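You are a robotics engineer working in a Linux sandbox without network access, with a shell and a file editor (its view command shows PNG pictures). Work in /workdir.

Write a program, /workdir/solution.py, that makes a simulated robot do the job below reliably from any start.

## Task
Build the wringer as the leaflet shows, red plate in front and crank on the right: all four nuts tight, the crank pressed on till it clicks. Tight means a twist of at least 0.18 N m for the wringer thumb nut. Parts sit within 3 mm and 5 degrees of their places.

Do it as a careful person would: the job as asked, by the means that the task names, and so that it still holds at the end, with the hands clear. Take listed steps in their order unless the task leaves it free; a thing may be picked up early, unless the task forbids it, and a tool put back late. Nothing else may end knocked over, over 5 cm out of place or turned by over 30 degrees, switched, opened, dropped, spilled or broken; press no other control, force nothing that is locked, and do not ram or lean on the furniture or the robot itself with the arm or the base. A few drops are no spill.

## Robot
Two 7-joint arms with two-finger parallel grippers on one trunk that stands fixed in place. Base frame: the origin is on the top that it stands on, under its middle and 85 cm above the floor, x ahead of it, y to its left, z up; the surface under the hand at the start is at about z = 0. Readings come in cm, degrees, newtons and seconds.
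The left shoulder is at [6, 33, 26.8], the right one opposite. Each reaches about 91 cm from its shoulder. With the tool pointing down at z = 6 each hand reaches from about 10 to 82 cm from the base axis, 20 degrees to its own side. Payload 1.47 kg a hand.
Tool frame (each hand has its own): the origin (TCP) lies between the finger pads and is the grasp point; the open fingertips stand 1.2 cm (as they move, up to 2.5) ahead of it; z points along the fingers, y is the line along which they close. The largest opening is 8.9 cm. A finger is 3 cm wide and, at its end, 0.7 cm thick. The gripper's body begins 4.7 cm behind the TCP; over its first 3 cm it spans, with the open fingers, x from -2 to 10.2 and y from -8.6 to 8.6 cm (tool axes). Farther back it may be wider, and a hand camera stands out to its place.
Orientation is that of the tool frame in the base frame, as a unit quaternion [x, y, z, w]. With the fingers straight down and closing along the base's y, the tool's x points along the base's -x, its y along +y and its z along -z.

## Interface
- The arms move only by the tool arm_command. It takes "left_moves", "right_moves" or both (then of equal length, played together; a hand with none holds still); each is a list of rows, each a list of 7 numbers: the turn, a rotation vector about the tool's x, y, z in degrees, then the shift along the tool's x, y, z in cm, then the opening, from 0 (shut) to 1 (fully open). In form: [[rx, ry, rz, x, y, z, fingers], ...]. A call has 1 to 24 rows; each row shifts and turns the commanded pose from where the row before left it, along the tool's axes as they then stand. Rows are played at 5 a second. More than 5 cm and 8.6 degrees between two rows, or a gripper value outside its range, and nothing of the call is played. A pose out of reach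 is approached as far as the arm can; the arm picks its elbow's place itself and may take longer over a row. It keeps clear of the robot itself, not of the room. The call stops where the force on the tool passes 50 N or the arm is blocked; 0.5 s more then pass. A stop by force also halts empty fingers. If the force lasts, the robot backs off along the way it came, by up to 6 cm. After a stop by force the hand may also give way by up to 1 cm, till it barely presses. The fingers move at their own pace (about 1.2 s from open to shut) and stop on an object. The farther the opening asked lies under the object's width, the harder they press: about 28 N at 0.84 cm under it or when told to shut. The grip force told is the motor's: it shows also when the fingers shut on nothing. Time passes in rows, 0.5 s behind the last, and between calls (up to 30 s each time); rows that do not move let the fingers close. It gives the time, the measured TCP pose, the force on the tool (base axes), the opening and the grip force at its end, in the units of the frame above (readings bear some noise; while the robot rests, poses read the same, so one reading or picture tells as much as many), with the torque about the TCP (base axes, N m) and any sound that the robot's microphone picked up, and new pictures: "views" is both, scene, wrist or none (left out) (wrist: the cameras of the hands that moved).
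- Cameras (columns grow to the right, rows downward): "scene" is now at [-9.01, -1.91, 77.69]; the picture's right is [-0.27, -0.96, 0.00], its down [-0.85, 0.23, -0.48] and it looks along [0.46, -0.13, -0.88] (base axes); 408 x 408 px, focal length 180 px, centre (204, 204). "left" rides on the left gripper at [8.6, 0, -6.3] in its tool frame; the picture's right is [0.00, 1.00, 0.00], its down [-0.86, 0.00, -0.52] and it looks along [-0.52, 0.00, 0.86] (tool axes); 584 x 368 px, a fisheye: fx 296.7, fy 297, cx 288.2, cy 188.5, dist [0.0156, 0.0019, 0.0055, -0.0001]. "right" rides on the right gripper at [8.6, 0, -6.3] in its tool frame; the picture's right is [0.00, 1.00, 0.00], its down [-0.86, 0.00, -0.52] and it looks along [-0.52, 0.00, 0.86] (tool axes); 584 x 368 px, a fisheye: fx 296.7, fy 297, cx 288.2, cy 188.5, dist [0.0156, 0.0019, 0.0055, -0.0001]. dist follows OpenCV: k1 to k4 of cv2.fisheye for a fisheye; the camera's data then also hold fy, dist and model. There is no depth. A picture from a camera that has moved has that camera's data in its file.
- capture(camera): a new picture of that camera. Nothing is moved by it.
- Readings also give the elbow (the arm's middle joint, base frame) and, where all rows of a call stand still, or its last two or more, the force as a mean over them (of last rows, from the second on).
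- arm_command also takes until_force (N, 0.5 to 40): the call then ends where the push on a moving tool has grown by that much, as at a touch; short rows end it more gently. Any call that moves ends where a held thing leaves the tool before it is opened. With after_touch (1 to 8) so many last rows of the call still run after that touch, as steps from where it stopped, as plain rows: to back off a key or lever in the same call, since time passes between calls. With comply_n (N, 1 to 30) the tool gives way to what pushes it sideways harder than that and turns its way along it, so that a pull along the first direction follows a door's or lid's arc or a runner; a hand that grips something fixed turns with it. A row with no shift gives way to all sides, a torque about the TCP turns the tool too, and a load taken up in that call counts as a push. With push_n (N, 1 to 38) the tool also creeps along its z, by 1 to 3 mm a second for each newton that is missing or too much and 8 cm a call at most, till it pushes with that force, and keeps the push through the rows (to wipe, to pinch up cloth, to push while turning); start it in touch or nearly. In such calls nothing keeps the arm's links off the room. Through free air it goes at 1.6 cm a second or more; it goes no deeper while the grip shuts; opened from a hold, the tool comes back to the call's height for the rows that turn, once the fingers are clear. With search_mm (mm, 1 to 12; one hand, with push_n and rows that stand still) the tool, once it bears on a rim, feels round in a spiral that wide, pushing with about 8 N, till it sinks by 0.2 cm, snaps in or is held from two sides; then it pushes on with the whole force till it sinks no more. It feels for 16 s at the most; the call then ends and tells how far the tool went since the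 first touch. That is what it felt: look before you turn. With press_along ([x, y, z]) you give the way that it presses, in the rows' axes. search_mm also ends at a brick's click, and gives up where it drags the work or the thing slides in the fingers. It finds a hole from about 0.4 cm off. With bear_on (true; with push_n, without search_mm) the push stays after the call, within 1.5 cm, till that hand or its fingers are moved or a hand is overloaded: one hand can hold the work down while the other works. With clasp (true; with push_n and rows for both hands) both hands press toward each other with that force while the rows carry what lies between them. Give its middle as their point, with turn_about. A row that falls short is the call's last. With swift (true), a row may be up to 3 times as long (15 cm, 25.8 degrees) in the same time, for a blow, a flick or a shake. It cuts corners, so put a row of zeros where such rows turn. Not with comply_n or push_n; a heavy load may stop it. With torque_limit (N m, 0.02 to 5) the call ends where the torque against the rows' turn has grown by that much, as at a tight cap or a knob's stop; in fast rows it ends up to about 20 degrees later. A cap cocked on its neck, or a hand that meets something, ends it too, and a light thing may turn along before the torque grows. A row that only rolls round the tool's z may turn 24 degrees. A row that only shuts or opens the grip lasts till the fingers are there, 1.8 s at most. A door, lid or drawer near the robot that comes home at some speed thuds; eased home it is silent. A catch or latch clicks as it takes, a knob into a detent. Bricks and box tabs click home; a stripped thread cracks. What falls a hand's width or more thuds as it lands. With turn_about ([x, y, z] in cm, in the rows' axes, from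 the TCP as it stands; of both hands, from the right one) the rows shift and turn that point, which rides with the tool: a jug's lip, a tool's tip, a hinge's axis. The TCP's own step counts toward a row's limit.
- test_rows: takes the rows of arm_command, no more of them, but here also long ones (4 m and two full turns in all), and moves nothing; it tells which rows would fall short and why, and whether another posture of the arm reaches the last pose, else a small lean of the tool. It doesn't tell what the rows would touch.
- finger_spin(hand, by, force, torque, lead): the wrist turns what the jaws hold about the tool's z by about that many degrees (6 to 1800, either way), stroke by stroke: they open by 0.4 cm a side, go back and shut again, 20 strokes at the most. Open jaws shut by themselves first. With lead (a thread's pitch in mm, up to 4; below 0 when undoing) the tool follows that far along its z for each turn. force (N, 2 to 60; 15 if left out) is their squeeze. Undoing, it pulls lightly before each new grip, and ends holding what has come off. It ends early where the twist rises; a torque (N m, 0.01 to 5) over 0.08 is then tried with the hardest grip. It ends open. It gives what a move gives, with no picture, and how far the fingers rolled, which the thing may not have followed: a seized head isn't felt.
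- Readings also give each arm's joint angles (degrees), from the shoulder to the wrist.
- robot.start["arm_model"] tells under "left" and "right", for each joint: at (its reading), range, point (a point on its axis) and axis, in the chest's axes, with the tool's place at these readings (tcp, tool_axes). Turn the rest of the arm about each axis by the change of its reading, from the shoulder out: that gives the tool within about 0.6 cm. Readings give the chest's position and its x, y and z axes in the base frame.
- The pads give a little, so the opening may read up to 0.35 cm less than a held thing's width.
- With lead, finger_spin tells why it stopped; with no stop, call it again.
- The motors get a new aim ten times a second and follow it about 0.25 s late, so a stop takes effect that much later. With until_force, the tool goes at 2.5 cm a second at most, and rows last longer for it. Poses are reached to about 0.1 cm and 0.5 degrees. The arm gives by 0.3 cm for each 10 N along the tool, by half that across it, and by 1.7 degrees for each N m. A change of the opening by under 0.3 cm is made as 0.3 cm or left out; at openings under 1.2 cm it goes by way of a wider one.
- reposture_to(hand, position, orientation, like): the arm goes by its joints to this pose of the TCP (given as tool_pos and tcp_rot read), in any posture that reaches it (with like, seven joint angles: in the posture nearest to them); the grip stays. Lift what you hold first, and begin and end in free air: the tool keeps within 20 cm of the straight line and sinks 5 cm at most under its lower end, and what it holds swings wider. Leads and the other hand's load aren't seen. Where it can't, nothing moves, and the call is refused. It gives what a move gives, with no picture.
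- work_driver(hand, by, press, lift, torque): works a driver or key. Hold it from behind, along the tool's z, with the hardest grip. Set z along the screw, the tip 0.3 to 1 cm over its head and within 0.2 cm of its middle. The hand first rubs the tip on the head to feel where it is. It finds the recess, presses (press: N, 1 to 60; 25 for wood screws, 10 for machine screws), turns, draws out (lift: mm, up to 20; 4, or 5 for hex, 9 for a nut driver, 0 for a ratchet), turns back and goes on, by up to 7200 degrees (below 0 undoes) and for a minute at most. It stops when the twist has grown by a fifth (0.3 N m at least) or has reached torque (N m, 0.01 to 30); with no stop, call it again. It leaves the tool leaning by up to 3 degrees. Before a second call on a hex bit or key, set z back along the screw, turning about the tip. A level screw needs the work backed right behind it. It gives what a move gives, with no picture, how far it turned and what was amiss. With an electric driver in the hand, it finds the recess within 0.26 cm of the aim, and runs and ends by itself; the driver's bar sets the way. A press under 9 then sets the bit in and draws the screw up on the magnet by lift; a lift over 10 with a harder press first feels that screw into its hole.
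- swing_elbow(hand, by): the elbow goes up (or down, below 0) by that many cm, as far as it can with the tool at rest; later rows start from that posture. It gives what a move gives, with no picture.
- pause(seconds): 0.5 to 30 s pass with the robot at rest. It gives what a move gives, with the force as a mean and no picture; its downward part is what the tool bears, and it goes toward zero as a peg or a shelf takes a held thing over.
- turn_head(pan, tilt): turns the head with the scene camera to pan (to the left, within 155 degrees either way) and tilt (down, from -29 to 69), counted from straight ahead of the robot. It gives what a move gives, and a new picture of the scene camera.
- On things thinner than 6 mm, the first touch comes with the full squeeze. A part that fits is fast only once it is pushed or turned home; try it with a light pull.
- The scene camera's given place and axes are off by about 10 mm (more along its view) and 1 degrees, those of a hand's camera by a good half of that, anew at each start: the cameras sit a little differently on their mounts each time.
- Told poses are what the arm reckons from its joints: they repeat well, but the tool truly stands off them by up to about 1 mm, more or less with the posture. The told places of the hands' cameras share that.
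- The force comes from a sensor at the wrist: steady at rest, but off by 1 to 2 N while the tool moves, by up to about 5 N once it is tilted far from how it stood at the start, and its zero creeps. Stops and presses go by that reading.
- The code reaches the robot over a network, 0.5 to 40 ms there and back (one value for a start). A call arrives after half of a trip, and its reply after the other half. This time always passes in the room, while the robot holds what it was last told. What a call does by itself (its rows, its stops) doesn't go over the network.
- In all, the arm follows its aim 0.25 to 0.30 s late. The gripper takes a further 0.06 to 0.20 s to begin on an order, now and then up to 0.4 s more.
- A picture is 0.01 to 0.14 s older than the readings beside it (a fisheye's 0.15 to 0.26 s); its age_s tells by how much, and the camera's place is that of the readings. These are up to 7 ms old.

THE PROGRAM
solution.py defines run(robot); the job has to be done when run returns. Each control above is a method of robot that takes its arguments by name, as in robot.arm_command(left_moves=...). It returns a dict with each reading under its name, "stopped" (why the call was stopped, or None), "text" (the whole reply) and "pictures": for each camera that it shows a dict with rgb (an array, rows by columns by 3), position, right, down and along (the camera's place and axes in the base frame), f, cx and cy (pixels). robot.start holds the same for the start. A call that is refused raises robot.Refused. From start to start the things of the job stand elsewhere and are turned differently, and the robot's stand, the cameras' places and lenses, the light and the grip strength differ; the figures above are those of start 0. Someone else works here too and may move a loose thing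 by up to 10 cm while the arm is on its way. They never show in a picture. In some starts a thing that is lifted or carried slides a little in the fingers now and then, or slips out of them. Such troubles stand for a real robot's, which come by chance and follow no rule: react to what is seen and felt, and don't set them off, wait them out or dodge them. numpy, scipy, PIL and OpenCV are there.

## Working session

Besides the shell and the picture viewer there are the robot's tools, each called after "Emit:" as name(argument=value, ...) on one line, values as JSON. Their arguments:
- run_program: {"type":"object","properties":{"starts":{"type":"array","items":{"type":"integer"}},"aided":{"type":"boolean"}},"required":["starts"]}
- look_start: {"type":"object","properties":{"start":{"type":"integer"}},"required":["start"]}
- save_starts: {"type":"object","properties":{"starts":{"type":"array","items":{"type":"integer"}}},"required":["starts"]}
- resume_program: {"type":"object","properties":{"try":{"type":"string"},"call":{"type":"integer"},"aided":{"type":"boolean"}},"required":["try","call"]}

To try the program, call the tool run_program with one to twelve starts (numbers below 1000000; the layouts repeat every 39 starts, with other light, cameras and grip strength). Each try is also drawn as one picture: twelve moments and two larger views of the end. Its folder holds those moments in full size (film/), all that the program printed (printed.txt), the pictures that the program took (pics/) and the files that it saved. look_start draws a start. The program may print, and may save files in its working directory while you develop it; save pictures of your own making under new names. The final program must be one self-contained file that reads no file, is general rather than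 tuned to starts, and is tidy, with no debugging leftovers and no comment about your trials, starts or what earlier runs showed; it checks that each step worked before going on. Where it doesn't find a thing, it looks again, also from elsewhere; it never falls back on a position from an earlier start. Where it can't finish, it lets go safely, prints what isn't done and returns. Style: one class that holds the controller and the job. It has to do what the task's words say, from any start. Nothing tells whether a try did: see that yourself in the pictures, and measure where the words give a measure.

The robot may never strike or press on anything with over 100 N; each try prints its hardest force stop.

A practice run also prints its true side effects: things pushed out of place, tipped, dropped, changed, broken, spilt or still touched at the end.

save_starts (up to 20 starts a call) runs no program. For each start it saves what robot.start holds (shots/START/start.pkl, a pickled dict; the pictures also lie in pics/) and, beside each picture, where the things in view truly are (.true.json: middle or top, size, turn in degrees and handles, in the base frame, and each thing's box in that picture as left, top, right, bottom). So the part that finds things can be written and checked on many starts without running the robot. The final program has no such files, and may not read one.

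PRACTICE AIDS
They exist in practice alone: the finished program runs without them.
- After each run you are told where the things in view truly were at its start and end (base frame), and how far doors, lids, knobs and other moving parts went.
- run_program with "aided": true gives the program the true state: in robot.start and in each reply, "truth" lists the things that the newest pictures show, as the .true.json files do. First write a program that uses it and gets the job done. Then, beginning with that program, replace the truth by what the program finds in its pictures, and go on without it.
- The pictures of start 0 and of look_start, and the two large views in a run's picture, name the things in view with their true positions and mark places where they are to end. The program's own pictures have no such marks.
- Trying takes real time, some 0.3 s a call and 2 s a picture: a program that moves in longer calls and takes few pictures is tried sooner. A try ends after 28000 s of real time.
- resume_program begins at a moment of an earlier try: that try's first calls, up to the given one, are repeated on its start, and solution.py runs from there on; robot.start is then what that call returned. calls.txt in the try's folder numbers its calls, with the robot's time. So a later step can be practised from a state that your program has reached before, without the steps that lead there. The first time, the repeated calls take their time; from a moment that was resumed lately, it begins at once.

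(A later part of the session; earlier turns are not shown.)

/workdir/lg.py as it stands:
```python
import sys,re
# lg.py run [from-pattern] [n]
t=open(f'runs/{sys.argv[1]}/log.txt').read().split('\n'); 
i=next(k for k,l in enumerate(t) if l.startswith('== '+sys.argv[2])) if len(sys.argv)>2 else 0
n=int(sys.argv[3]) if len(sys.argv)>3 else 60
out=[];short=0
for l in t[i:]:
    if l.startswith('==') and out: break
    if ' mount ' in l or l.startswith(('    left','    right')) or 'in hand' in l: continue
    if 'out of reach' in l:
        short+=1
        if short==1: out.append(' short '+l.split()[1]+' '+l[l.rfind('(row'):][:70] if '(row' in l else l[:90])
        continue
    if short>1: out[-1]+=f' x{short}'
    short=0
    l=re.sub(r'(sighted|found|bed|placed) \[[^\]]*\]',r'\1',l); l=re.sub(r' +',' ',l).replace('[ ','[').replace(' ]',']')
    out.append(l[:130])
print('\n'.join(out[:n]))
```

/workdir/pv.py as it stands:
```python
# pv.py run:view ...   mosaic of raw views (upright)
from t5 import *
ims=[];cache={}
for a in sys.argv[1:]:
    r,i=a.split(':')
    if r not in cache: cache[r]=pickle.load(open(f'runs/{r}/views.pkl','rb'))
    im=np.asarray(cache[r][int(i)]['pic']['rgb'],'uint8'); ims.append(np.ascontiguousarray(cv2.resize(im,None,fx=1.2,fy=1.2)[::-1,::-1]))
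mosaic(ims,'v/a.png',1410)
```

Emit:
run_program(starts=[64,65,66,67,68,69,70,71,72,73,74,75])

```text
start 64: the program ran to its end; ended at 3984 s after 1369 calls; force stops 0; side effects: none; picture: runs/023_start64/film.png
truly, at the start (base frame, cm): wringer bed middle [31.6, -8.3, 7.8], turned -93.0 degrees; bearing block middle [49.0, 30.7, 2.4], turned 0.0 degrees; blue spring middle [31.5, 28.0, 1.5], turned -90.0 degrees; bearing block middle [43.5, 30.7, 2.4], turned 0.0 degrees; blue spring middle [27.1, 42.7, 1.1], turned -171.0 degrees; pressure plate middle [37.7, 30.7, 0.9], turned 0.0 degrees; black roller middle [36.5, 12.5, 2.5], turned -90.0 degrees; bearing block middle [47.0, -52.2, 2.4], turned -1.0 degrees; blue spring middle [29.6, -49.2, 1.5], turned -91.0 degrees; bearing block middle [41.5, -52.1, 2.4], turned -1.0 degrees; blue spring middle [29.5, -54.4, 1.5], turned -91.0 degrees; pressure plate middle [35.7, -52.0, 0.9], turned -1.0 degrees; cream roller middle [35.6, -33.8, 2.5], turned -91.0 degrees; white drip pan middle [41.2, -42.1, 1.0], turned -1.0 degrees; wringer bridge middle [36.5, 20.7, 1.6], turned 0.0 degrees; wringer thumb nut middle [25.0, 27.7, 1.1], turned -90.0 degrees
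truly, at the end (base frame, cm): wringer bed middle [31.6, -8.2, 7.8], turned -93.0 degrees; bearing block middle [32.3, 3.3, 7.9], turned 87.0 degrees; blue spring middle [34.9, 3.1, 12.0], turned 45.0 degrees; bearing block middle [32.2, 3.3, 4.0], turned 87.0 degrees; pressure plate middle [32.3, 3.3, 10.4], turned 87.0 degrees; black roller middle [31.7, -8.0, 5.4], turned 177.0 degrees; bearing block middle [30.9, -19.8, 7.9], turned -93.0 degrees; blue spring middle [33.6, -19.9, 12.0], turned -157.0 degrees; bearing block middle [30.9, -19.8, 4.0], turned -93.0 degrees; blue spring middle [28.4, -19.6, 12.0], turned -94.0 degrees; pressure plate middle [31.0, -19.7, 10.4], turned -94.0 degrees; cream roller middle [31.5, -9.4, 9.3], turned -3.0 degrees; white drip pan middle [31.5, -8.3, 2.7], turned -93.0 degrees; wringer bridge middle [31.6, -8.2, 14.3], turned 87.0 degrees; wringer thumb nut middle [29.6, 3.4, 14.6], turned -95.0 degrees; wringer thumb nut middle [34.8, 3.1, 14.6], turned -179.0 degrees
built 19 real 6863 ['blo2', 'cre6', 'spr3', 'spr4', 'nut6', 'cra2'] []

start 65: the program ran to its end; ended at 2599 s after 905 calls; force stops 1, the hardest at 64 N; side effects: none; picture: runs/023_start65/film.png
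truly, at the start (base frame, cm): wringer bed middle [30.4, -13.0, 7.8], turned -85.0 degrees; bearing block middle [49.0, 25.7, 2.4], turned 0.0 degrees; blue spring middle [31.5, 23.0, 1.5], turned -90.0 degrees; bearing block middle [43.5, 25.7, 2.4], turned 0.0 degrees; blue spring middle [31.5, 28.2, 1.5], turned -90.0 degrees; pressure plate middle [37.7, 25.7, 0.9], turned 0.0 degrees; black roller middle [36.5, 7.5, 2.5], turned -90.0 degrees; bearing block middle [49.0, -57.7, 2.4], turned 0.0 degrees; blue spring middle [31.5, -55.0, 1.5], turned -90.0 degrees; bearing block middle [43.5, -57.7, 2.4], turned 0.0 degrees; blue spring middle [31.5, -60.2, 1.5], turned -90.0 degrees; pressure plate middle [37.7, -57.7, 0.9], turned 0.0 degrees; cream roller middle [37.2, -39.5, 2.5], turned -90.0 degrees; white drip pan middle [43.0, -47.7, 1.0], turned 0.0 degrees; wringer bridge middle [36.5, 15.7, 1.6], turned 0.0 degrees; wringer thumb nut middle [25.0, 22.7, 1.1], turned -90.0 degrees
truly, at the end (base frame, cm): wringer bed middle [30.4, -12.9, 7.8], turned -85.0 degrees; bearing block middle [29.4, -1.4, 7.9], turned -86.0 degrees; blue spring middle [31.9, -1.3, 12.0], turned 24.0 degrees; bearing block middle [29.4, -1.5, 4.0], turned 95.0 degrees; blue spring middle [26.8, -1.7, 12.0], turned 95.0 degrees; pressure plate middle [29.3, -1.4, 10.4], turned 94.0 degrees; black roller middle [30.3, -13.0, 5.4], turned 5.0 degrees; bearing block middle [31.3, -24.4, 7.9], turned -85.0 degrees; blue spring middle [34.0, -24.1, 12.0], turned -130.0 degrees; bearing block middle [31.3, -24.4, 4.0], turned -85.0 degrees; blue spring middle [28.7, -24.6, 12.0], turned 93.0 degrees; pressure plate middle [31.4, -24.3, 10.4], turned -85.0 degrees; cream roller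 middle [30.4, -14.1, 9.3], turned 5.0 degrees; white drip pan middle [30.4, -12.9, 2.7], turned -85.0 degrees; wringer bridge middle [30.4, -13.0, 14.3], turned 95.0 degrees; wringer thumb nut middle [32.0, -1.2, 14.6], turned -23.0 degrees
built 19 real 4736 ['blo6', 'spr5'] []

start 66: the program ran to its end; ended at 3765 s after 1320 calls; force stops 0; side effects: wr plate1 was dropped, not set down; wr plate0 was dropped, not set down; wr block10 was dropped, not set down; wr drip was dropped, not set down; picture: runs/023_start66/film.png
truly, at the start (base frame, cm): wringer bed middle [30.9, -13.5, 7.8], turned -90.0 degrees; bearing block middle [49.0, 25.7, 2.4], turned 0.0 degrees; blue spring middle [36.1, 35.4, 1.1], turned 133.0 degrees; bearing block middle [43.5, 25.7, 2.4], turned 0.0 degrees; blue spring middle [31.5, 28.2, 1.5], turned -90.0 degrees; pressure plate middle [37.7, 25.7, 0.9], turned 0.0 degrees; black roller middle [36.5, 7.5, 2.5], turned -90.0 degrees; bearing block middle [49.0, -57.7, 2.4], turned 0.0 degrees; blue spring middle [31.5, -55.0, 1.5], turned -90.0 degrees; bearing block middle [43.5, -57.7, 2.4], turned 0.0 degrees; blue spring middle [31.5, -60.2, 1.5], turned -90.0 degrees; pressure plate middle [37.7, -57.7, 0.9], turned 0.0 degrees; cream roller middle [37.2, -39.5, 2.5], turned -90.0 degrees; white drip pan middle [43.0, -47.7, 1.0], turned 0.0 degrees; wringer bridge middle [36.5, 15.7, 1.6], turned 0.0 degrees; wringer thumb nut middle [25.0, 22.7, 1.1], turned -90.0 degrees
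truly, at the end (base frame, cm): wringer bed middle [30.8, -13.5, 7.8], turned -91.0 degrees; bearing block middle [31.0, -1.9, 7.9], turned 89.0 degrees; blue spring middle [33.5, -2.0, 12.0], turned -113.0 degrees; bearing block middle [31.0, -2.0, 4.1], turned 89.0 degrees; blue spring middle [28.3, -2.0, 12.0], turned 120.0 degrees; pressure plate middle [30.9, -2.0, 10.4], turned -89.0 degrees; black roller middle [30.8, -13.5, 5.4], turned -1.0 degrees; bearing block middle [30.7, -25.0, 7.9], turned -91.0 degrees; blue spring middle [33.3, -25.0, 12.0], turned -135.0 degrees; bearing block middle [30.7, -25.0, 4.1], turned -91.0 degrees; blue spring middle [28.2, -24.9, 12.0], turned -90.0 degrees; pressure plate middle [30.7, -25.0, 10.4], turned 89.0 degrees; cream roller middle [30.8, -14.7, 9.3], turned 179.0 degrees; white drip pan middle [30.9, -13.5, 2.7], turned -91.0 degrees; wringer bridge middle [30.8, -13.5, 14.3], turned 89.0 degrees; wringer thumb nut middle [33.5, -2.0, 14.6], turned 146.0 degrees
built 19 real 6323 ['pan7', 'blo5', 'pla5', 'pla3', 'spr3', 'spr4', 'nut5', 'cra2'] []

start 67: the program ran to its end; ended at 12328 s after 4682 calls; force stops 0; side effects: none; picture: runs/023_start67/film.png
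truly, at the start (base frame, cm): wringer bed middle [31.4, -13.8, 7.8], turned -90.0 degrees; bearing block middle [49.0, 25.7, 2.4], turned 0.0 degrees; blue spring middle [31.5, 23.0, 1.5], turned -90.0 degrees; bearing block middle [43.5, 25.7, 2.4], turned 0.0 degrees; blue spring middle [31.5, 28.2, 1.5], turned -90.0 degrees; pressure plate middle [37.7, 25.7, 0.9], turned 0.0 degrees; black roller middle [36.5, 7.5, 2.5], turned -90.0 degrees; bearing block middle [49.0, -57.7, 2.4], turned 0.0 degrees; blue spring middle [31.5, -55.0, 1.5], turned -90.0 degrees; bearing block middle [43.5, -57.7, 2.4], turned 0.0 degrees; blue spring middle [31.5, -60.2, 1.5], turned -90.0 degrees; pressure plate middle [37.7, -57.7, 0.9], turned 0.0 degrees; cream roller middle [37.3, -39.5, 2.5], turned -90.0 degrees; white drip pan middle [43.0, -47.7, 1.0], turned 0.0 degrees; wringer bridge middle [36.5, 15.7, 1.6], turned 0.0 degrees; wringer thumb nut middle [25.0, 22.7, 1.1], turned -90.0 degrees
truly, at the end (base frame, cm): wringer bed middle [31.4, -13.8, 7.8], turned -90.0 degrees; bearing block middle [31.5, -2.3, 8.0], turned 89.0 degrees; blue spring middle [29.0, -2.2, 12.0], turned -146.0 degrees; bearing block middle [31.5, -2.3, 4.1], turned 89.0 degrees; blue spring middle [34.2, -2.4, 12.0], turned 78.0 degrees; pressure plate middle [31.6, -2.4, 10.4], turned 89.0 degrees; black roller middle [31.4, -13.8, 5.4], turned -1.0 degrees; bearing block middle [31.3, -25.4, 8.0], turned -90.0 degrees; blue spring middle [33.9, -25.4, 12.0], turned -136.0 degrees; bearing block middle [31.3, -25.4, 4.1], turned -91.0 degrees; blue spring middle [28.8, -25.3, 12.0], turned -100.0 degrees; pressure plate middle [31.4, -25.3, 10.4], turned -92.0 degrees; cream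 roller middle [31.4, -12.4, 9.3], turned 0.0 degrees; white drip pan middle [31.5, -13.7, 2.7], turned -91.0 degrees; wringer bridge middle [35.0, 4.3, 8.5], turned 62.0 degrees; wringer thumb nut middle [25.0, 22.7, 1.1], turned -90.0 degrees
built 13 real 13585 ['blo4', 'spr4', 'spr4', 'spr5', 'bri20!'] ['Not finished: the bridge could not be put in place. Still to be fitted']

start 68: the program ran to its end; ended at 11059 s after 3993 calls; force stops 0; side effects: wr bridge was dropped, not set down; wr block10 was dropped, not set down; wr roller1 was dropped, not set down; wr crank was dropped, not set down; picture: runs/023_start68/film.png
truly, at the start (base frame, cm): wringer bed middle [32.0, -8.5, 7.8], turned -90.0 degrees; bearing block middle [49.0, 30.7, 2.4], turned 0.0 degrees; blue spring middle [31.5, 28.0, 1.5], turned -90.0 degrees; bearing block middle [43.5, 30.7, 2.4], turned 0.0 degrees; blue spring middle [24.8, 40.3, 1.1], turned 0.0 degrees; pressure plate middle [37.7, 30.7, 0.9], turned 0.0 degrees; black roller middle [36.5, 12.5, 2.5], turned -90.0 degrees; bearing block middle [49.0, -52.7, 2.4], turned 0.0 degrees; blue spring middle [31.5, -50.0, 1.5], turned -90.0 degrees; bearing block middle [43.5, -52.7, 2.4], turned 0.0 degrees; blue spring middle [31.5, -55.2, 1.5], turned -90.0 degrees; pressure plate middle [37.7, -52.7, 0.9], turned 0.0 degrees; cream roller middle [37.2, -34.5, 2.5], turned -90.0 degrees; white drip pan middle [43.0, -42.7, 1.0], turned 0.0 degrees; wringer bridge middle [36.5, 20.7, 1.6], turned 0.0 degrees; wringer thumb nut middle [25.0, 27.7, 1.1], turned -90.0 degrees
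truly, at the end (base frame, cm): wringer bed middle [32.0, -8.5, 7.8], turned -90.0 degrees; bearing block middle [32.0, 3.0, 7.9], turned 90.0 degrees; bearing block middle [32.0, 3.0, 4.0], turned 89.0 degrees; blue spring middle [29.5, 3.0, 12.0], turned -146.0 degrees; pressure plate middle [32.0, 3.0, 10.4], turned 90.0 degrees; black roller middle [32.0, -8.5, 5.4], turned -1.0 degrees; bearing block middle [32.0, -20.1, 7.9], turned -90.0 degrees; blue spring middle [29.4, -20.0, 12.0], turned -154.0 degrees; bearing block middle [31.9, -20.1, 4.0], turned -90.0 degrees; blue spring middle [34.6, -20.1, 12.0], turned 177.0 degrees; pressure plate middle [32.0, -20.0, 10.4], turned -90.0 degrees; cream roller middle [32.1, -9.9, 9.3], turned 180.0 degrees; white drip pan middle [31.9, -8.5, 2.7], turned -90.0 degrees; wringer bridge middle [32.0, -8.5, 14.3], turned -90.0 degrees; wringer thumb nut middle [29.4, -20.0, 14.6], turned -30.0 degrees; wringer thumb nut middle [34.6, -20.0, 14.6], turned 15.0 degrees
built 18 real 13519 ['blo5', 'cre7', 'spr3', 'spr3', 'spr5', 'bri3', 'cra20!'] ['Not finished: the crank could not be put in place. Still to be fitted:']

start 69: the program ran to its end; ended at 11288 s after 4349 calls; force stops 0; side effects: none; picture: runs/023_start69/film.png
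truly, at the start (base frame, cm): wringer bed middle [30.6, -8.2, 7.8], turned -85.0 degrees; bearing block middle [49.0, 30.7, 2.4], turned 0.0 degrees; blue spring middle [31.5, 28.0, 1.5], turned -90.0 degrees; bearing block middle [43.5, 30.7, 2.4], turned 0.0 degrees; blue spring middle [31.5, 33.2, 1.5], turned -90.0 degrees; pressure plate middle [37.7, 30.7, 0.9], turned 0.0 degrees; black roller middle [36.5, 12.5, 2.5], turned -90.0 degrees; bearing block middle [47.7, -52.3, 2.4], turned 0.0 degrees; blue spring middle [30.2, -49.5, 1.5], turned -90.0 degrees; bearing block middle [42.2, -52.3, 2.4], turned 0.0 degrees; blue spring middle [30.2, -54.7, 1.5], turned -90.0 degrees; pressure plate middle [36.4, -52.2, 0.9], turned 0.0 degrees; cream roller middle [36.1, -34.0, 2.5], turned -90.0 degrees; white drip pan middle [41.8, -42.3, 1.0], turned 0.0 degrees; wringer bridge middle [36.5, 20.7, 1.6], turned 0.0 degrees; wringer thumb nut middle [25.0, 27.7, 1.1], turned -90.0 degrees
truly, at the end (base frame, cm): wringer bed middle [30.6, -8.2, 7.8], turned -85.0 degrees; bearing block middle [29.6, 3.3, 8.0], turned 96.0 degrees; blue spring middle [31.5, 28.0, 1.5], turned -90.0 degrees; bearing block middle [29.5, 3.3, 4.1], turned 95.0 degrees; blue spring middle [31.5, 33.2, 1.5], turned -90.0 degrees; pressure plate middle [37.7, 30.7, 0.9], turned 0.0 degrees; black roller middle [30.5, -8.2, 5.4], turned 5.0 degrees; bearing block middle [31.6, -19.7, 8.0], turned -84.0 degrees; blue spring middle [30.3, -49.6, 1.5], turned -91.0 degrees; bearing block middle [31.5, -19.7, 4.1], turned -85.0 degrees; blue spring middle [30.2, -54.8, 1.5], turned -91.0 degrees; pressure plate middle [36.5, -52.4, 0.9], turned -1.0 degrees; cream roller middle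 [38.1, -26.0, 7.6], turned -132.0 degrees; white drip pan middle [30.6, -8.2, 2.7], turned -85.0 degrees; wringer bridge middle [36.5, 20.7, 1.6], turned 0.0 degrees; wringer thumb nut middle [25.0, 27.7, 1.1], turned -90.0 degrees
built 6 real 12120 ['cre20!'] ['Not finished: the cream roller could not be put in place. Still to be ']

start 70: the program did not end by itself; ended at 186 s after 72 calls; force stops 0; side effects: none; picture: runs/023_start70/film.png
truly, at the start (base frame, cm): wringer bed middle [29.9, -13.4, 7.8], turned -85.0 degrees; bearing block middle [49.0, 25.7, 2.4], turned 0.0 degrees; blue spring middle [33.4, 36.6, 1.1], turned -35.0 degrees; bearing block middle [43.5, 25.7, 2.4], turned 0.0 degrees; blue spring middle [31.5, 28.2, 1.5], turned -90.0 degrees; pressure plate middle [37.7, 25.7, 0.9], turned 0.0 degrees; black roller middle [36.5, 7.5, 2.5], turned -90.0 degrees; bearing block middle [48.6, -57.4, 2.4], turned -1.0 degrees; blue spring middle [31.1, -54.5, 1.5], turned -91.0 degrees; bearing block middle [43.1, -57.3, 2.4], turned -1.0 degrees; blue spring middle [31.1, -59.7, 1.5], turned -91.0 degrees; pressure plate middle [37.3, -57.3, 0.9], turned -1.0 degrees; cream roller middle [37.0, -39.1, 2.5], turned -91.0 degrees; white drip pan middle [42.7, -47.3, 1.0], turned -1.0 degrees; wringer bridge middle [36.5, 15.7, 1.6], turned 0.0 degrees; wringer thumb nut middle [25.0, 22.7, 1.1], turned -90.0 degrees
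truly, at the end (base frame, cm): wringer bed middle [29.9, -13.4, 7.8], turned -85.0 degrees; bearing block middle [49.0, 25.7, 2.4], turned 0.0 degrees; blue spring middle [33.4, 36.6, 1.1], turned -35.0 degrees; bearing block middle [43.5, 25.7, 2.4], turned 0.0 degrees; blue spring middle [31.5, 28.2, 1.5], turned -90.0 degrees; pressure plate middle [37.7, 25.7, 0.9], turned 0.0 degrees; black roller middle [36.5, 7.5, 2.5], turned -90.0 degrees; bearing block middle [48.6, -57.4, 2.4], turned -1.0 degrees; blue spring middle [31.1, -54.5, 1.5], turned -91.0 degrees; bearing block middle [43.1, -57.3, 2.4], turned -1.0 degrees; blue spring middle [31.1, -59.7, 1.5], turned -91.0 degrees; pressure plate middle [37.3, -57.3, 0.9], turned -1.0 degrees; cream roller middle [37.0, -39.1, 2.5], turned -91.0 degrees; white drip pan middle [42.7, -47.3, 1.0], turned -1.0 degrees; wringer bridge middle [36.5, 15.7, 1.6], turned 0.0 degrees; wringer thumb nut middle [25.0, 22.7, 1.1], turned -90.0 degrees

start 71: the program ran to its end; ended at 2719 s after 944 calls; force stops 0; side effects: none; picture: runs/023_start71/film.png
truly, at the start (base frame, cm): wringer bed middle [31.8, -8.7, 7.8], turned -91.0 degrees; bearing block middle [49.0, 30.7, 2.4], turned 0.0 degrees; blue spring middle [31.5, 28.0, 1.5], turned -90.0 degrees; bearing block middle [43.5, 30.7, 2.4], turned 0.0 degrees; blue spring middle [31.5, 33.2, 1.5], turned -90.0 degrees; pressure plate middle [37.7, 30.7, 0.9], turned 0.0 degrees; black roller middle [36.5, 12.5, 2.5], turned -90.0 degrees; bearing block middle [47.5, -52.8, 2.4], turned 0.0 degrees; blue spring middle [30.0, -50.0, 1.5], turned -90.0 degrees; bearing block middle [42.0, -52.8, 2.4], turned 0.0 degrees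; blue spring middle [30.0, -55.2, 1.5], turned -90.0 degrees; pressure plate middle [36.2, -52.7, 0.9], turned 0.0 degrees; cream roller middle [35.8, -34.5, 2.5], turned -90.0 degrees; white drip pan middle [41.5, -42.7, 1.0], turned 0.0 degrees; wringer bridge middle [36.5, 20.7, 1.6], turned 0.0 degrees; wringer thumb nut middle [25.0, 27.7, 1.1], turned -90.0 degrees
truly, at the end (base frame, cm): wringer bed middle [31.8, -8.7, 7.8], turned -91.0 degrees; bearing block middle [32.0, 2.9, 7.9], turned 90.0 degrees; blue spring middle [34.6, 2.8, 12.0], turned 16.0 degrees; bearing block middle [31.9, 2.9, 4.0], turned 89.0 degrees; pressure plate middle [31.9, 2.8, 10.4], turned 89.0 degrees; black roller middle [31.7, -8.7, 5.4], turned 179.0 degrees; bearing block middle [31.6, -20.2, 7.9], turned -91.0 degrees; blue spring middle [29.1, -20.2, 12.0], turned -154.0 degrees; bearing block middle [31.6, -20.2, 4.0], turned -91.0 degrees; blue spring middle [34.2, -20.2, 12.0], turned -91.0 degrees; pressure plate middle [31.6, -20.2, 10.4], turned -91.0 degrees; cream roller middle [31.7, -9.9, 9.3], turned 179.0 degrees; white drip pan middle [31.8, -8.7, 2.7], turned -91.0 degrees; wringer bridge middle [31.9, -8.6, 14.3], turned 89.0 degrees; wringer thumb nut middle [29.4, 2.9, 14.6], turned -59.0 degrees; wringer thumb nut middle [34.6, 2.8, 14.6], turned -165.0 degrees
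built 19 real 5023 ['bla4', 'nut2', 'nut2', 'cra2'] []

start 72: the program ran to its end; ended at 2794 s after 1063 calls; force stops 0; side effects: none; picture: runs/023_start72/film.png
truly, at the start (base frame, cm): wringer bed middle [31.9, -13.4, 7.8], turned -84.0 degrees; bearing block middle [49.0, 25.7, 2.4], turned 0.0 degrees; blue spring middle [31.5, 23.0, 1.5], turned -90.0 degrees; bearing block middle [43.5, 25.7, 2.4], turned 0.0 degrees; blue spring middle [31.5, 28.2, 1.5], turned -90.0 degrees; pressure plate middle [37.7, 25.7, 0.9], turned 0.0 degrees; black roller middle [36.5, 7.5, 2.5], turned -90.0 degrees; bearing block middle [49.0, -57.7, 2.4], turned 0.0 degrees; blue spring middle [31.5, -55.0, 1.5], turned -90.0 degrees; bearing block middle [43.5, -57.7, 2.4], turned 0.0 degrees; blue spring middle [31.5, -60.2, 1.5], turned -90.0 degrees; pressure plate middle [37.7, -57.7, 0.9], turned 0.0 degrees; cream roller middle [37.3, -39.5, 2.5], turned -90.0 degrees; white drip pan middle [43.0, -47.7, 1.0], turned 0.0 degrees; wringer bridge middle [36.5, 15.7, 1.6], turned 0.0 degrees; wringer thumb nut middle [25.0, 22.7, 1.1], turned -90.0 degrees
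truly, at the end (base frame, cm): wringer bed middle [31.9, -13.4, 7.8], turned -84.0 degrees; bearing block middle [49.0, 25.7, 2.4], turned 0.0 degrees; blue spring middle [31.5, 23.0, 1.5], turned -90.0 degrees; bearing block middle [30.7, -2.0, 4.1], turned 96.0 degrees; pressure plate middle [37.7, 25.7, 0.9], turned 0.0 degrees; black roller middle [36.5, 7.5, 2.5], turned -90.0 degrees; bearing block middle [33.2, -24.8, 5.4], turned -84.0 degrees; blue spring middle [28.4, -54.3, 1.1], turned 130.0 degrees; bearing block middle [33.1, -55.0, 1.0], turned 56.0 degrees; blue spring middle [27.4, -52.3, 1.6], turned -63.0 degrees; pressure plate middle [33.5, -48.7, 1.2], turned 6.0 degrees; cream roller middle [42.3, -60.5, 1.9], turned -33.0 degrees; white drip pan middle [31.9, -13.4, 2.7], turned 96.0 degrees; wringer bridge middle [36.5, 15.7, 1.6], turned 0.0 degrees; wringer thumb nut middle [25.0, 22.7, 1.1], turned -90.0 degrees; wringer thumb nut middle [25.0, 28.4, 1.1], turned -90.0 degrees
built 2 real 3924 [] ['Not finished: the block could not be put in place. Still to be fitted:']

start 73: the program did not end by itself; ended at 9149 s after 3690 calls; force stops 0; side effects: wr block01 was dropped, not set down; wr roller1 was dropped, not set down; wr plate0 was dropped, not set down; wr block11 was dropped, not set down; wr plate1 was dropped, not set down; wr block00 was dropped, not set down; picture: runs/023_start73/film.png
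truly, at the start (base frame, cm): wringer bed middle [31.1, -13.5, 7.8], turned -82.0 degrees; bearing block middle [49.0, 25.7, 2.4], turned 0.0 degrees; blue spring middle [31.5, 23.0, 1.5], turned -90.0 degrees; bearing block middle [43.5, 25.7, 2.4], turned 0.0 degrees; blue spring middle [31.5, 28.2, 1.5], turned -90.0 degrees; pressure plate middle [37.7, 25.7, 0.9], turned 0.0 degrees; black roller middle [36.5, 7.5, 2.5], turned -90.0 degrees; bearing block middle [47.2, -58.2, 2.4], turned -3.0 degrees; blue spring middle [29.9, -54.7, 1.5], turned -93.0 degrees; bearing block middle [41.7, -58.0, 2.4], turned -3.0 degrees; blue spring middle [29.6, -59.9, 1.5], turned -93.0 degrees; pressure plate middle [35.9, -57.7, 0.9], turned -3.0 degrees; cream roller middle [36.3, -39.5, 2.5], turned -93.0 degrees; white drip pan middle [41.7, -48.0, 1.0], turned -3.0 degrees; wringer bridge middle [36.5, 15.7, 1.6], turned 0.0 degrees; wringer thumb nut middle [25.0, 22.7, 1.1], turned -90.0 degrees
truly, at the end (base frame, cm): wringer bed middle [31.1, -13.5, 7.8], turned -82.0 degrees; bearing block middle [29.4, -2.1, 8.0], turned 98.0 degrees; blue spring middle [30.1, -25.2, 12.0], turned 109.0 degrees; bearing block middle [29.4, -2.0, 4.1], turned 98.0 degrees; blue spring middle [31.5, 28.2, 1.5], turned -90.0 degrees; pressure plate middle [29.4, -2.1, 10.4], turned -82.0 degrees; black roller middle [31.0, -13.5, 5.4], turned 8.0 degrees; bearing block middle [32.6, -24.8, 8.0], turned 98.0 degrees; blue spring middle [29.9, -54.7, 1.5], turned -93.0 degrees; bearing block middle [32.6, -24.8, 4.1], turned -82.0 degrees; blue spring middle [62.3, -37.0, 1.1], turned -106.0 degrees; pressure plate middle [32.8, -24.9, 10.4], turned -82.0 degrees; cream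 roller middle [31.3, -14.9, 9.3], turned -172.0 degrees; white drip pan middle [31.0, -13.5, 2.7], turned -82.0 degrees; wringer bridge middle [36.5, 15.7, 1.6], turned 0.0 degrees; wringer thumb nut middle [25.0, 22.7, 1.1], turned -90.0 degrees

start 74: the program ran to its end; ended at 4825 s after 1681 calls; force stops 0; side effects: wr roller1 was dropped, not set down; wr roller0 was dropped, not set down; wr block11 was dropped, not set down; wr drip was dropped, not set down; wr block01 was dropped, not set down; picture: runs/023_start74/film.png
truly, at the start (base frame, cm): wringer bed middle [29.9, -13.9, 7.8], turned -91.0 degrees; bearing block middle [49.0, 25.7, 2.4], turned 0.0 degrees; blue spring middle [31.5, 23.0, 1.5], turned -90.0 degrees; bearing block middle [43.5, 25.7, 2.4], turned 0.0 degrees; blue spring middle [32.9, 35.2, 1.1], turned -127.0 degrees; pressure plate middle [37.7, 25.7, 0.9], turned 0.0 degrees; black roller middle [36.5, 7.5, 2.5], turned -90.0 degrees; bearing block middle [49.0, -57.7, 2.4], turned 0.0 degrees; blue spring middle [31.5, -55.0, 1.5], turned -90.0 degrees; bearing block middle [43.5, -57.7, 2.4], turned 0.0 degrees; blue spring middle [31.5, -60.2, 1.5], turned -90.0 degrees; pressure plate middle [37.7, -57.7, 0.9], turned 0.0 degrees; cream roller middle [37.2, -39.5, 2.5], turned -90.0 degrees; white drip pan middle [43.0, -47.7, 1.0], turned 0.0 degrees; wringer bridge middle [36.5, 15.7, 1.6], turned 0.0 degrees; wringer thumb nut middle [25.0, 22.7, 1.1], turned -90.0 degrees
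truly, at the end (base frame, cm): wringer bed middle [29.8, -13.8, 7.8], turned -91.0 degrees; bearing block middle [29.9, -2.2, 7.9], turned 89.0 degrees; blue spring middle [27.4, -2.3, 12.0], turned 15.0 degrees; bearing block middle [30.0, -2.3, 4.0], turned 90.0 degrees; blue spring middle [32.5, -2.3, 12.0], turned -25.0 degrees; pressure plate middle [30.0, -2.4, 10.4], turned 89.0 degrees; black roller middle [29.8, -13.9, 5.4], turned -1.0 degrees; bearing block middle [29.7, -25.3, 7.9], turned 90.0 degrees; blue spring middle [27.1, -25.2, 12.0], turned -10.0 degrees; bearing block middle [29.6, -25.3, 4.0], turned -92.0 degrees; blue spring middle [32.3, -25.4, 12.0], turned -90.0 degrees; pressure plate middle [29.7, -25.4, 10.4], turned -91.0 degrees; cream roller middle [29.7, -15.1, 9.3], turned 179.0 degrees; white drip pan middle [29.8, -14.0, 2.7], turned 89.0 degrees; wringer bridge middle [29.8, -13.8, 14.3], turned 89.0 degrees; wringer thumb nut middle [32.6, -2.3, 14.6], turned -30.0 degrees
built 19 real 7870 ['pan4', 'blo20', 'bla3', 'blo4', 'cre5', 'spr5', 'nut4', 'nut4'] []

start 75: the program ran to its end; ended at 3507 s after 1211 calls; force stops 0; side effects: wr roller0 was dropped, not set down; wr block01 was dropped, not set down; wr block11 was dropped, not set down; wr drip was dropped, not set down; wr roller1 was dropped, not set down; picture: runs/023_start75/film.png
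truly, at the start (base frame, cm): wringer bed middle [29.4, -13.6, 7.8], turned -94.0 degrees; bearing block middle [49.0, 25.7, 2.4], turned 0.0 degrees; blue spring middle [31.5, 23.0, 1.5], turned -90.0 degrees; bearing block middle [43.5, 25.7, 2.4], turned 0.0 degrees; blue spring middle [31.5, 28.2, 1.5], turned -90.0 degrees; pressure plate middle [37.7, 25.7, 0.9], turned 0.0 degrees; black roller middle [36.5, 7.5, 2.5], turned -90.0 degrees; bearing block middle [49.0, -57.7, 2.4], turned 0.0 degrees; blue spring middle [31.5, -55.0, 1.5], turned -90.0 degrees; bearing block middle [43.5, -57.7, 2.4], turned 0.0 degrees; blue spring middle [31.5, -60.2, 1.5], turned -90.0 degrees; pressure plate middle [37.7, -57.7, 0.9], turned 0.0 degrees; cream roller middle [37.2, -39.5, 2.5], turned -90.0 degrees; white drip pan middle [43.0, -47.7, 1.0], turned 0.0 degrees; wringer bridge middle [36.5, 15.7, 1.6], turned 0.0 degrees; wringer thumb nut middle [25.0, 22.7, 1.1], turned -90.0 degrees
truly, at the end (base frame, cm): wringer bed middle [29.4, -13.6, 7.8], turned -94.0 degrees; bearing block middle [30.3, -2.2, 7.9], turned 85.0 degrees; blue spring middle [27.6, -1.9, 12.0], turned 15.0 degrees; bearing block middle [30.2, -2.1, 4.1], turned 86.0 degrees; blue spring middle [32.9, -2.4, 12.0], turned 86.0 degrees; pressure plate middle [30.2, -2.1, 10.4], turned 86.0 degrees; black roller middle [29.5, -13.6, 5.4], turned 176.0 degrees; bearing block middle [28.5, -25.1, 7.9], turned -94.0 degrees; blue spring middle [25.9, -24.8, 12.0], turned 80.0 degrees; bearing block middle [28.6, -25.1, 4.0], turned -94.0 degrees; blue spring middle [31.1, -25.2, 12.0], turned -94.0 degrees; pressure plate middle [28.6, -25.0, 10.4], turned -94.0 degrees; cream roller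 middle [29.3, -14.8, 9.3], turned 175.0 degrees; white drip pan middle [29.2, -13.7, 2.7], turned 86.0 degrees; wringer bridge middle [29.4, -13.7, 14.3], turned 86.0 degrees; wringer thumb nut middle [27.7, -1.9, 14.6], turned 161.0 degrees
built 19 real 6189 ['pan4', 'blo5', 'bla4', 'blo4', 'cre3', 'spr3', 'nut5', 'nut2'] []
```

```bash
cd /workdir; for s in 70 73; do echo "--- $s"; ls runs/023_start$s | tr '\n' ' '; tail -c 600 runs/023_start$s/printed.txt; tail -n 4 runs/023_start$s/log.txt | cut -c1-200; tail -n 2 runs/023_start$s/calls.txt | cut -c1-200; done; ls -la runs/023_start*/views.pkl | awk '{print $5/1e6,$9}'
```

```text
--- 70
calls.txt film film.png log.txt pics printed.txt solution.py  [59|v17] mount  right 6 [-0.03  1.05 -0.61  0.11 -0.54 -0.35  0.08] 0.12
 [62|v18] mount  right 8 [-0.01  1.04 -0.68  0.12 -0.54 -0.28  0.08] 0.11
 [65|v19] mount  right 8 [ 0.01  0.95 -0.68  0.16 -0.56 -0.08  0.12] 0.12
 [68|v20] mount  right 8 [ 0.07  0.92 -0.69  0.17 -0.54 -0.11  0.11] 0.15
71 185.2 s arm_command
72 186.1 s arm_command
--- 73
calls.txt film film.png log.txt pics printed.txt solution.py state_0.pkl state_1.pkl state_10.pkl state_2.pkl state_3.pkl state_4.pkl state_5.pkl state_6.pkl state_7.pkl state_8.pkl state_9.pkl state_drop2.pkl state_drop4.pkl state_drop5.pkl state_drop6.pkl state_drop7.pkl state_drop8.pkl state_drop9.pkl views.pkl     right [ 44.39 -55.41  20.1 ] 8.88
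Trying again: the spring was not found.
    left [36.99 45.99 31.95] 8.88
    right [ 44.44 -55.41  20.11] 8.88
3689 9148.1 s capture
3690 9149.0 s arm_command
144.663 runs/023_start64/views.pkl
85.8979 runs/023_start65/views.pkl
145.311 runs/023_start66/views.pkl
824.603 runs/023_start67/views.pkl
672.212 runs/023_start68/views.pkl
811.677 runs/023_start69/views.pkl
97.5223 runs/023_start71/views.pkl
158.87 runs/023_start72/views.pkl
614.083 runs/023_start73/views.pkl
177.601 runs/023_start74/views.pkl
136.271 runs/023_start75/views.pkl
```

```bash
cd /workdir; python lg.py 023_start72 "2 block" 45 | grep -v " bed e"
```

```text
== 2 block [0. -11.5 2.05] call 530 t 1452.6 real 2210
 [530|v122] grip right True 7.6 0 [43.51 -57.74 4.59] 179.83 179.98 1.0 
 [536|v123] found e0.06 h0.00 t0.00 s1.00 [0.09 0.23 0.]
 [555|v129] sighted e0.69 h0.58 t0.97 s0.96 146.06 [44.94 -51.24 1.58] 110.2
 [555|v129] grip right False 4.36 -28 [44.82 -51.22 3.06] 169.15 152.0 1.0 
Trying again: the fingers did not get down to the block.
 [578|v133] sighted e0.71 h0.60 t0.98 s0.98 153.48 [44.98 -51.2 1.68] 112.11
 [578|v133] grip right False 0 0 [44.82 -51.13 5.96] 156.33 152.0 1.0 [-4.99 3.33 0.01]
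 [585|v133] pressing [0.19 -0.06 -1.12] [-1.5 1.5 5.1]
 [586|v133] dragged [-4.63 3.16 0.] [3.2 -2.3 3.]
 [596|v136] sighted e0.73 h0.41 t1.00 s0.94 142.8 [42.06 -50.25 1.1] 90.42
 [596|v136] grip right False 3.93 -8 [42.98 -50.44 2.75] 168.15 172.0 1.0 
 [608|v136] gripped right 3.92 [0.16 -0.08 0.94] [-1. 0.1 5.7]
 [611|v136] above [36.8 2.3 -5.6 104.4 3.6 80.5 24.2] 1.0 [44.51 -7.93 3.68]
 [615|v136] set down -8 [0.07 0.07 0.01] [0.3 0.1 -1.7] [35.2 20.7 -3.4 123.5 6.7 43.1 20.5]
 [627|v139] sighted e0.80 h0.66 t0.94 s1.00 186.17 [43.66 -7.97 0.99] 89.14
 [627|v139] grip right False 7.55 70 [43.76 -8.82 2.] 96.23 172.0 1.0 
 [639|v139] gripped right 7.59 [-0.01 0.01 0.08] [-0.6 -0.2 1.1]
 [643|v139] above [24.6 -2.7 -20.8 131.5 71.9 78.8 -127.9] 1.0 [44.99 -8.76 3.24]
 [646|v139] set down 70 [-0. -0.06 0.02] [0.7 0.2 -2.4] [15.8 34. -11.5 127.7 85.4 77. -160.8]
 [660|v142] sighted e0.93 h1.00 t0.98 s1.00 209.37 [44.99 -8.39 1.94] 0.0
 [660|v142] grip right True 7.6 0 [44.99 -8.39 4.17] 276.4 180.0 1.0 
 [664|v143] found e0.94 h1.00 t0.94 s1.00 [-0.02 -0.02 -0.]
 [670|v143] gripped right 7.59 [0.02 0.06 0.05] [-0.8 -0.5 0.6]
 [683|v145] enter -0.71 [0.3 0. 0.2]
 [684|v145] slide False [0.3 0. 0.] [0. 0. 0.] 0.5 [0.1 0.3 0.6]
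 [685|v145] felt [-0.02 -0.02 -7.17] [-3.9 3.5 7.2]
 [689|v146] placed e0.95 h0.93 t0.97 s0.84
 [692|v147] placed e0.84 h0.92 t0.93 s0.83
 [695|v148] placed e0.89 h1.00 t0.95 s0.83
 [704|v151] sighted e0.95 h1.00 t0.96 s0.86 219.25 [33.13 -24.79 5.35] 1.54
 [704|v151] grip right False 0 0 [33.11 -24.62 10.21] 95.65 152.0 -0.5 [12.75 -5.77 0.]
 [711|v151] pressing [0.06 0.02 -0.27] [-2.2 0.7 5.7]
 [712|v151] dragged [0.1 -0.11 0.04] [-1.8 1.1 4.1]
 [716|v152] placed e0.96 h1.00 t0.96 s0.82
 [719|v153] placed e0.83 h1.00 t0.91 s0.81
 [722|v154] placed e0.90 h1.00 t0.95 s0.84
 [731|v157] sighted e0.94 h1.00 t0.95 s0.86 216.36 [33.2 -24.82 5.37] 2.56
```

```bash
cd /workdir; grep -n "^==" runs/023_start72/log.txt; python lg.py 023_start72 "0 pan" 24 | grep -v " bed e"; python pv.py 023_start72:23 023_start72:25 023_start72:123 023_start72:147
```

```text
19:== 0 pan [0.   0.   2.08] call 72 t 190.5 real 601
120:== 1 block [ 0.   11.5   2.05] call 475 t 1339.6 real 2068
142:== 2 block [  0.   -11.5    2.05] call 530 t 1452.6 real 2210
== 0 pan [0. 0. 2.08] call 72 t 190.5 real 601
 [72|v22] grip right True 5.6 0 [44.11 -47.77 3.11] 180.08 179.92 0.3 
 [75|v23] found e0.93 h0.00 t1.00 s1.00 [-0.1 0.08 -0.01]
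 [81|v23] gripped right 4.4 [-0.02 -0.01 0.06] [1.2 0. 2.8]
Trying again: the fingers missed the pan.
 [103|v30] sighted e0.86 h0.00 t1.00 s1.00 470.62 [41.27 -45.31 1.47] 0.0
 [103|v30] grip right False 0 0 [41.12 -45.24 4.39] 155.73 152.0 1.0 [0.81 -2.89 0.01]
 [106|v31] found e0.94 h0.00 t1.00 s0.61 [0.03 -0.06 0.]
 [111|v31] pressing [0.06 -0.05 -0.75] [-2. 0. 5.5]
 [112|v31] dragged [0.83 -2.85 -0.01] [-0.8 0. 4.5]
 [122|v34] sighted e0.88 h0.00 t1.00 s1.00 513.75 [41.98 -48.07 1.45] 0.0
 [122|v34] grip right True 5.6 0 [40.99 -48.21 3.07] 8.02 180.0 0.3 
 [126|v35] found e0.91 h0.00 t1.00 s1.00 [-0.02 0.02 0.]
 [131|v35] gripped right 5.6 [0.02 -0.01 0.03] [0.7 0.1 1.3]
 [stop] 134 stopped in row 4 (right hand): the held thing left the tool
Trying again: the pan slipped out of the fingers.
 [145|v40] sighted e0.89 h0.00 t1.00 s1.00 529.42 [42.12 -48.03 1.45] 0.0
 [145|v40] grip right False 0 0 [41.08 -47.56 4.15] 155.73 172.0 1.0 [-2.7 -1.3 0.01]
 [148|v41] found e0.89 h0.00 t1.00 s0.88 [-0.02 -0.02 0.]
 [152|v41] pressing [0.07 -0.02 -0.73] [-0.7 0.6 4.5]
 [153|v41] dragged [-2.67 -1.32 -0.01] [1.7 0.4 3.6]
 [163|v44] sighted e0.88 h0.00 t1.00 s1.00 531.95 [39.39 -49.34 1.45] 0.0
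 [163|v44] grip right True 5.6 0 [40.38 -49.2 3.06] 187.92 180.0 0.1 
 [166|v45] found e0.94 h0.00 t1.00 s1.00 [-0. 0.01 -0.01]
```

View /workdir/v/a.png

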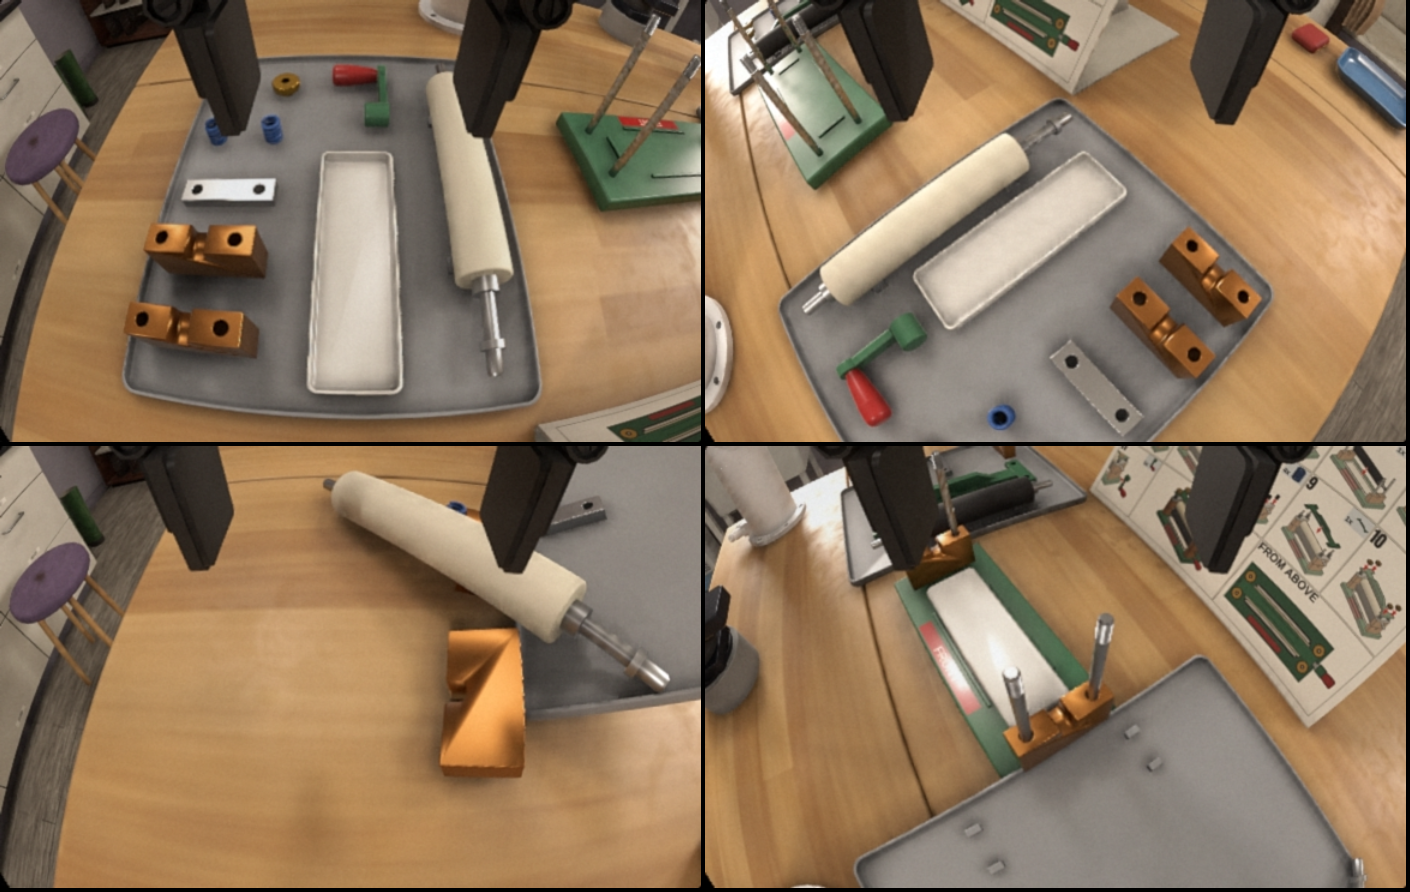

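```bash
cd /workdir; ls; wc -l src/*; cat mk.py; cat lg.py; df -h . | tail -1; free -m
```

```text
ba1.py
base.py
col.py
d_left.npy
d_right.npy
dbg.py
dev.py
e1.py
e2.py
e3.py
e4.py
ed.py
final.py
geo.py
ik.py
lg.py
m1.py
m2.py
meas.py
mk.py
o1.txt
o2.txt
p1.py
p2.py
p3.py
p4.py
p5.py
pics
pv.py
runs
shots
show.py
solution.py
src
src_old1
src_old2
src_old3
src_old4
st.py
st2.py
start0
sv.py
t1.py
t10.py
t11.py
t12.py
t13.py
t14.py
t15.py
t16.py
t17.py
t18.py
t19.py
t2.py
t20.py
t21.py
t22.py
t23.py
t24.py
t25.py
t26.py
t27.py
t3.py
t4.py
t5.py
t6.py
t7.py
t8.py
t9.py
tab.py
v
x1.py
x2.py
x3.py
x4.py
x5.py
x6.py
x7.py
  203 src/a_head.py
   21 src/a_init.py
  258 src/b_vision.py
  168 src/c_search.py
  239 src/d_motion.py
  542 src/e_job.py
 1431 total
# mk.py runfile [state.pkl]
import sys,dev,base64,pickle
s=dev.build()+open('dbg.py').read()+open(sys.argv[1]).read()
if len(sys.argv)>2:
    b=open(sys.argv[2],'rb').read(); s+='\nSTATE=%r\n'%base64.b64encode(b); print('call',pickle.loads(b)['calls'])
open('solution.py','w').write(s)
import sys,re
# lg.py run [from-pattern] [n]
t=open(f'runs/{sys.argv[1]}/log.txt').read().split('\n'); 
i=next(k for k,l in enumerate(t) if l.startswith('== '+sys.argv[2])) if len(sys.argv)>2 else 0
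n=int(sys.argv[3]) if len(sys.argv)>3 else 60
out=[];short=0
for l in t[i:]:
    if l.startswith('==') and out: break
    if ' mount ' in l or l.startswith(('    left','    right')) or 'in hand' in l: continue
    if 'out of reach' in l:
        short+=1
        if short==1: out.append(' short '+l.split()[1]+' '+l[l.rfind('(row'):][:70] if '(row' in l else l[:90])
        continue
    if short>1: out[-1]+=f' x{short}'
    short=0
    l=re.sub(r'(sighted|found|bed|placed) \[[^\]]*\]',r'\1',l); l=re.sub(r' +',' ',l).replace('[ ','[').replace(' ]',']')
    out.append(l[:130])
print('\n'.join(out[:n]))
/dev/vda        252G   14G   68G  17% /
               total        used        free      shared  buff/cache   available
Mem:            3984         389        3280          13         555        3595
Swap:              0           0           0
```

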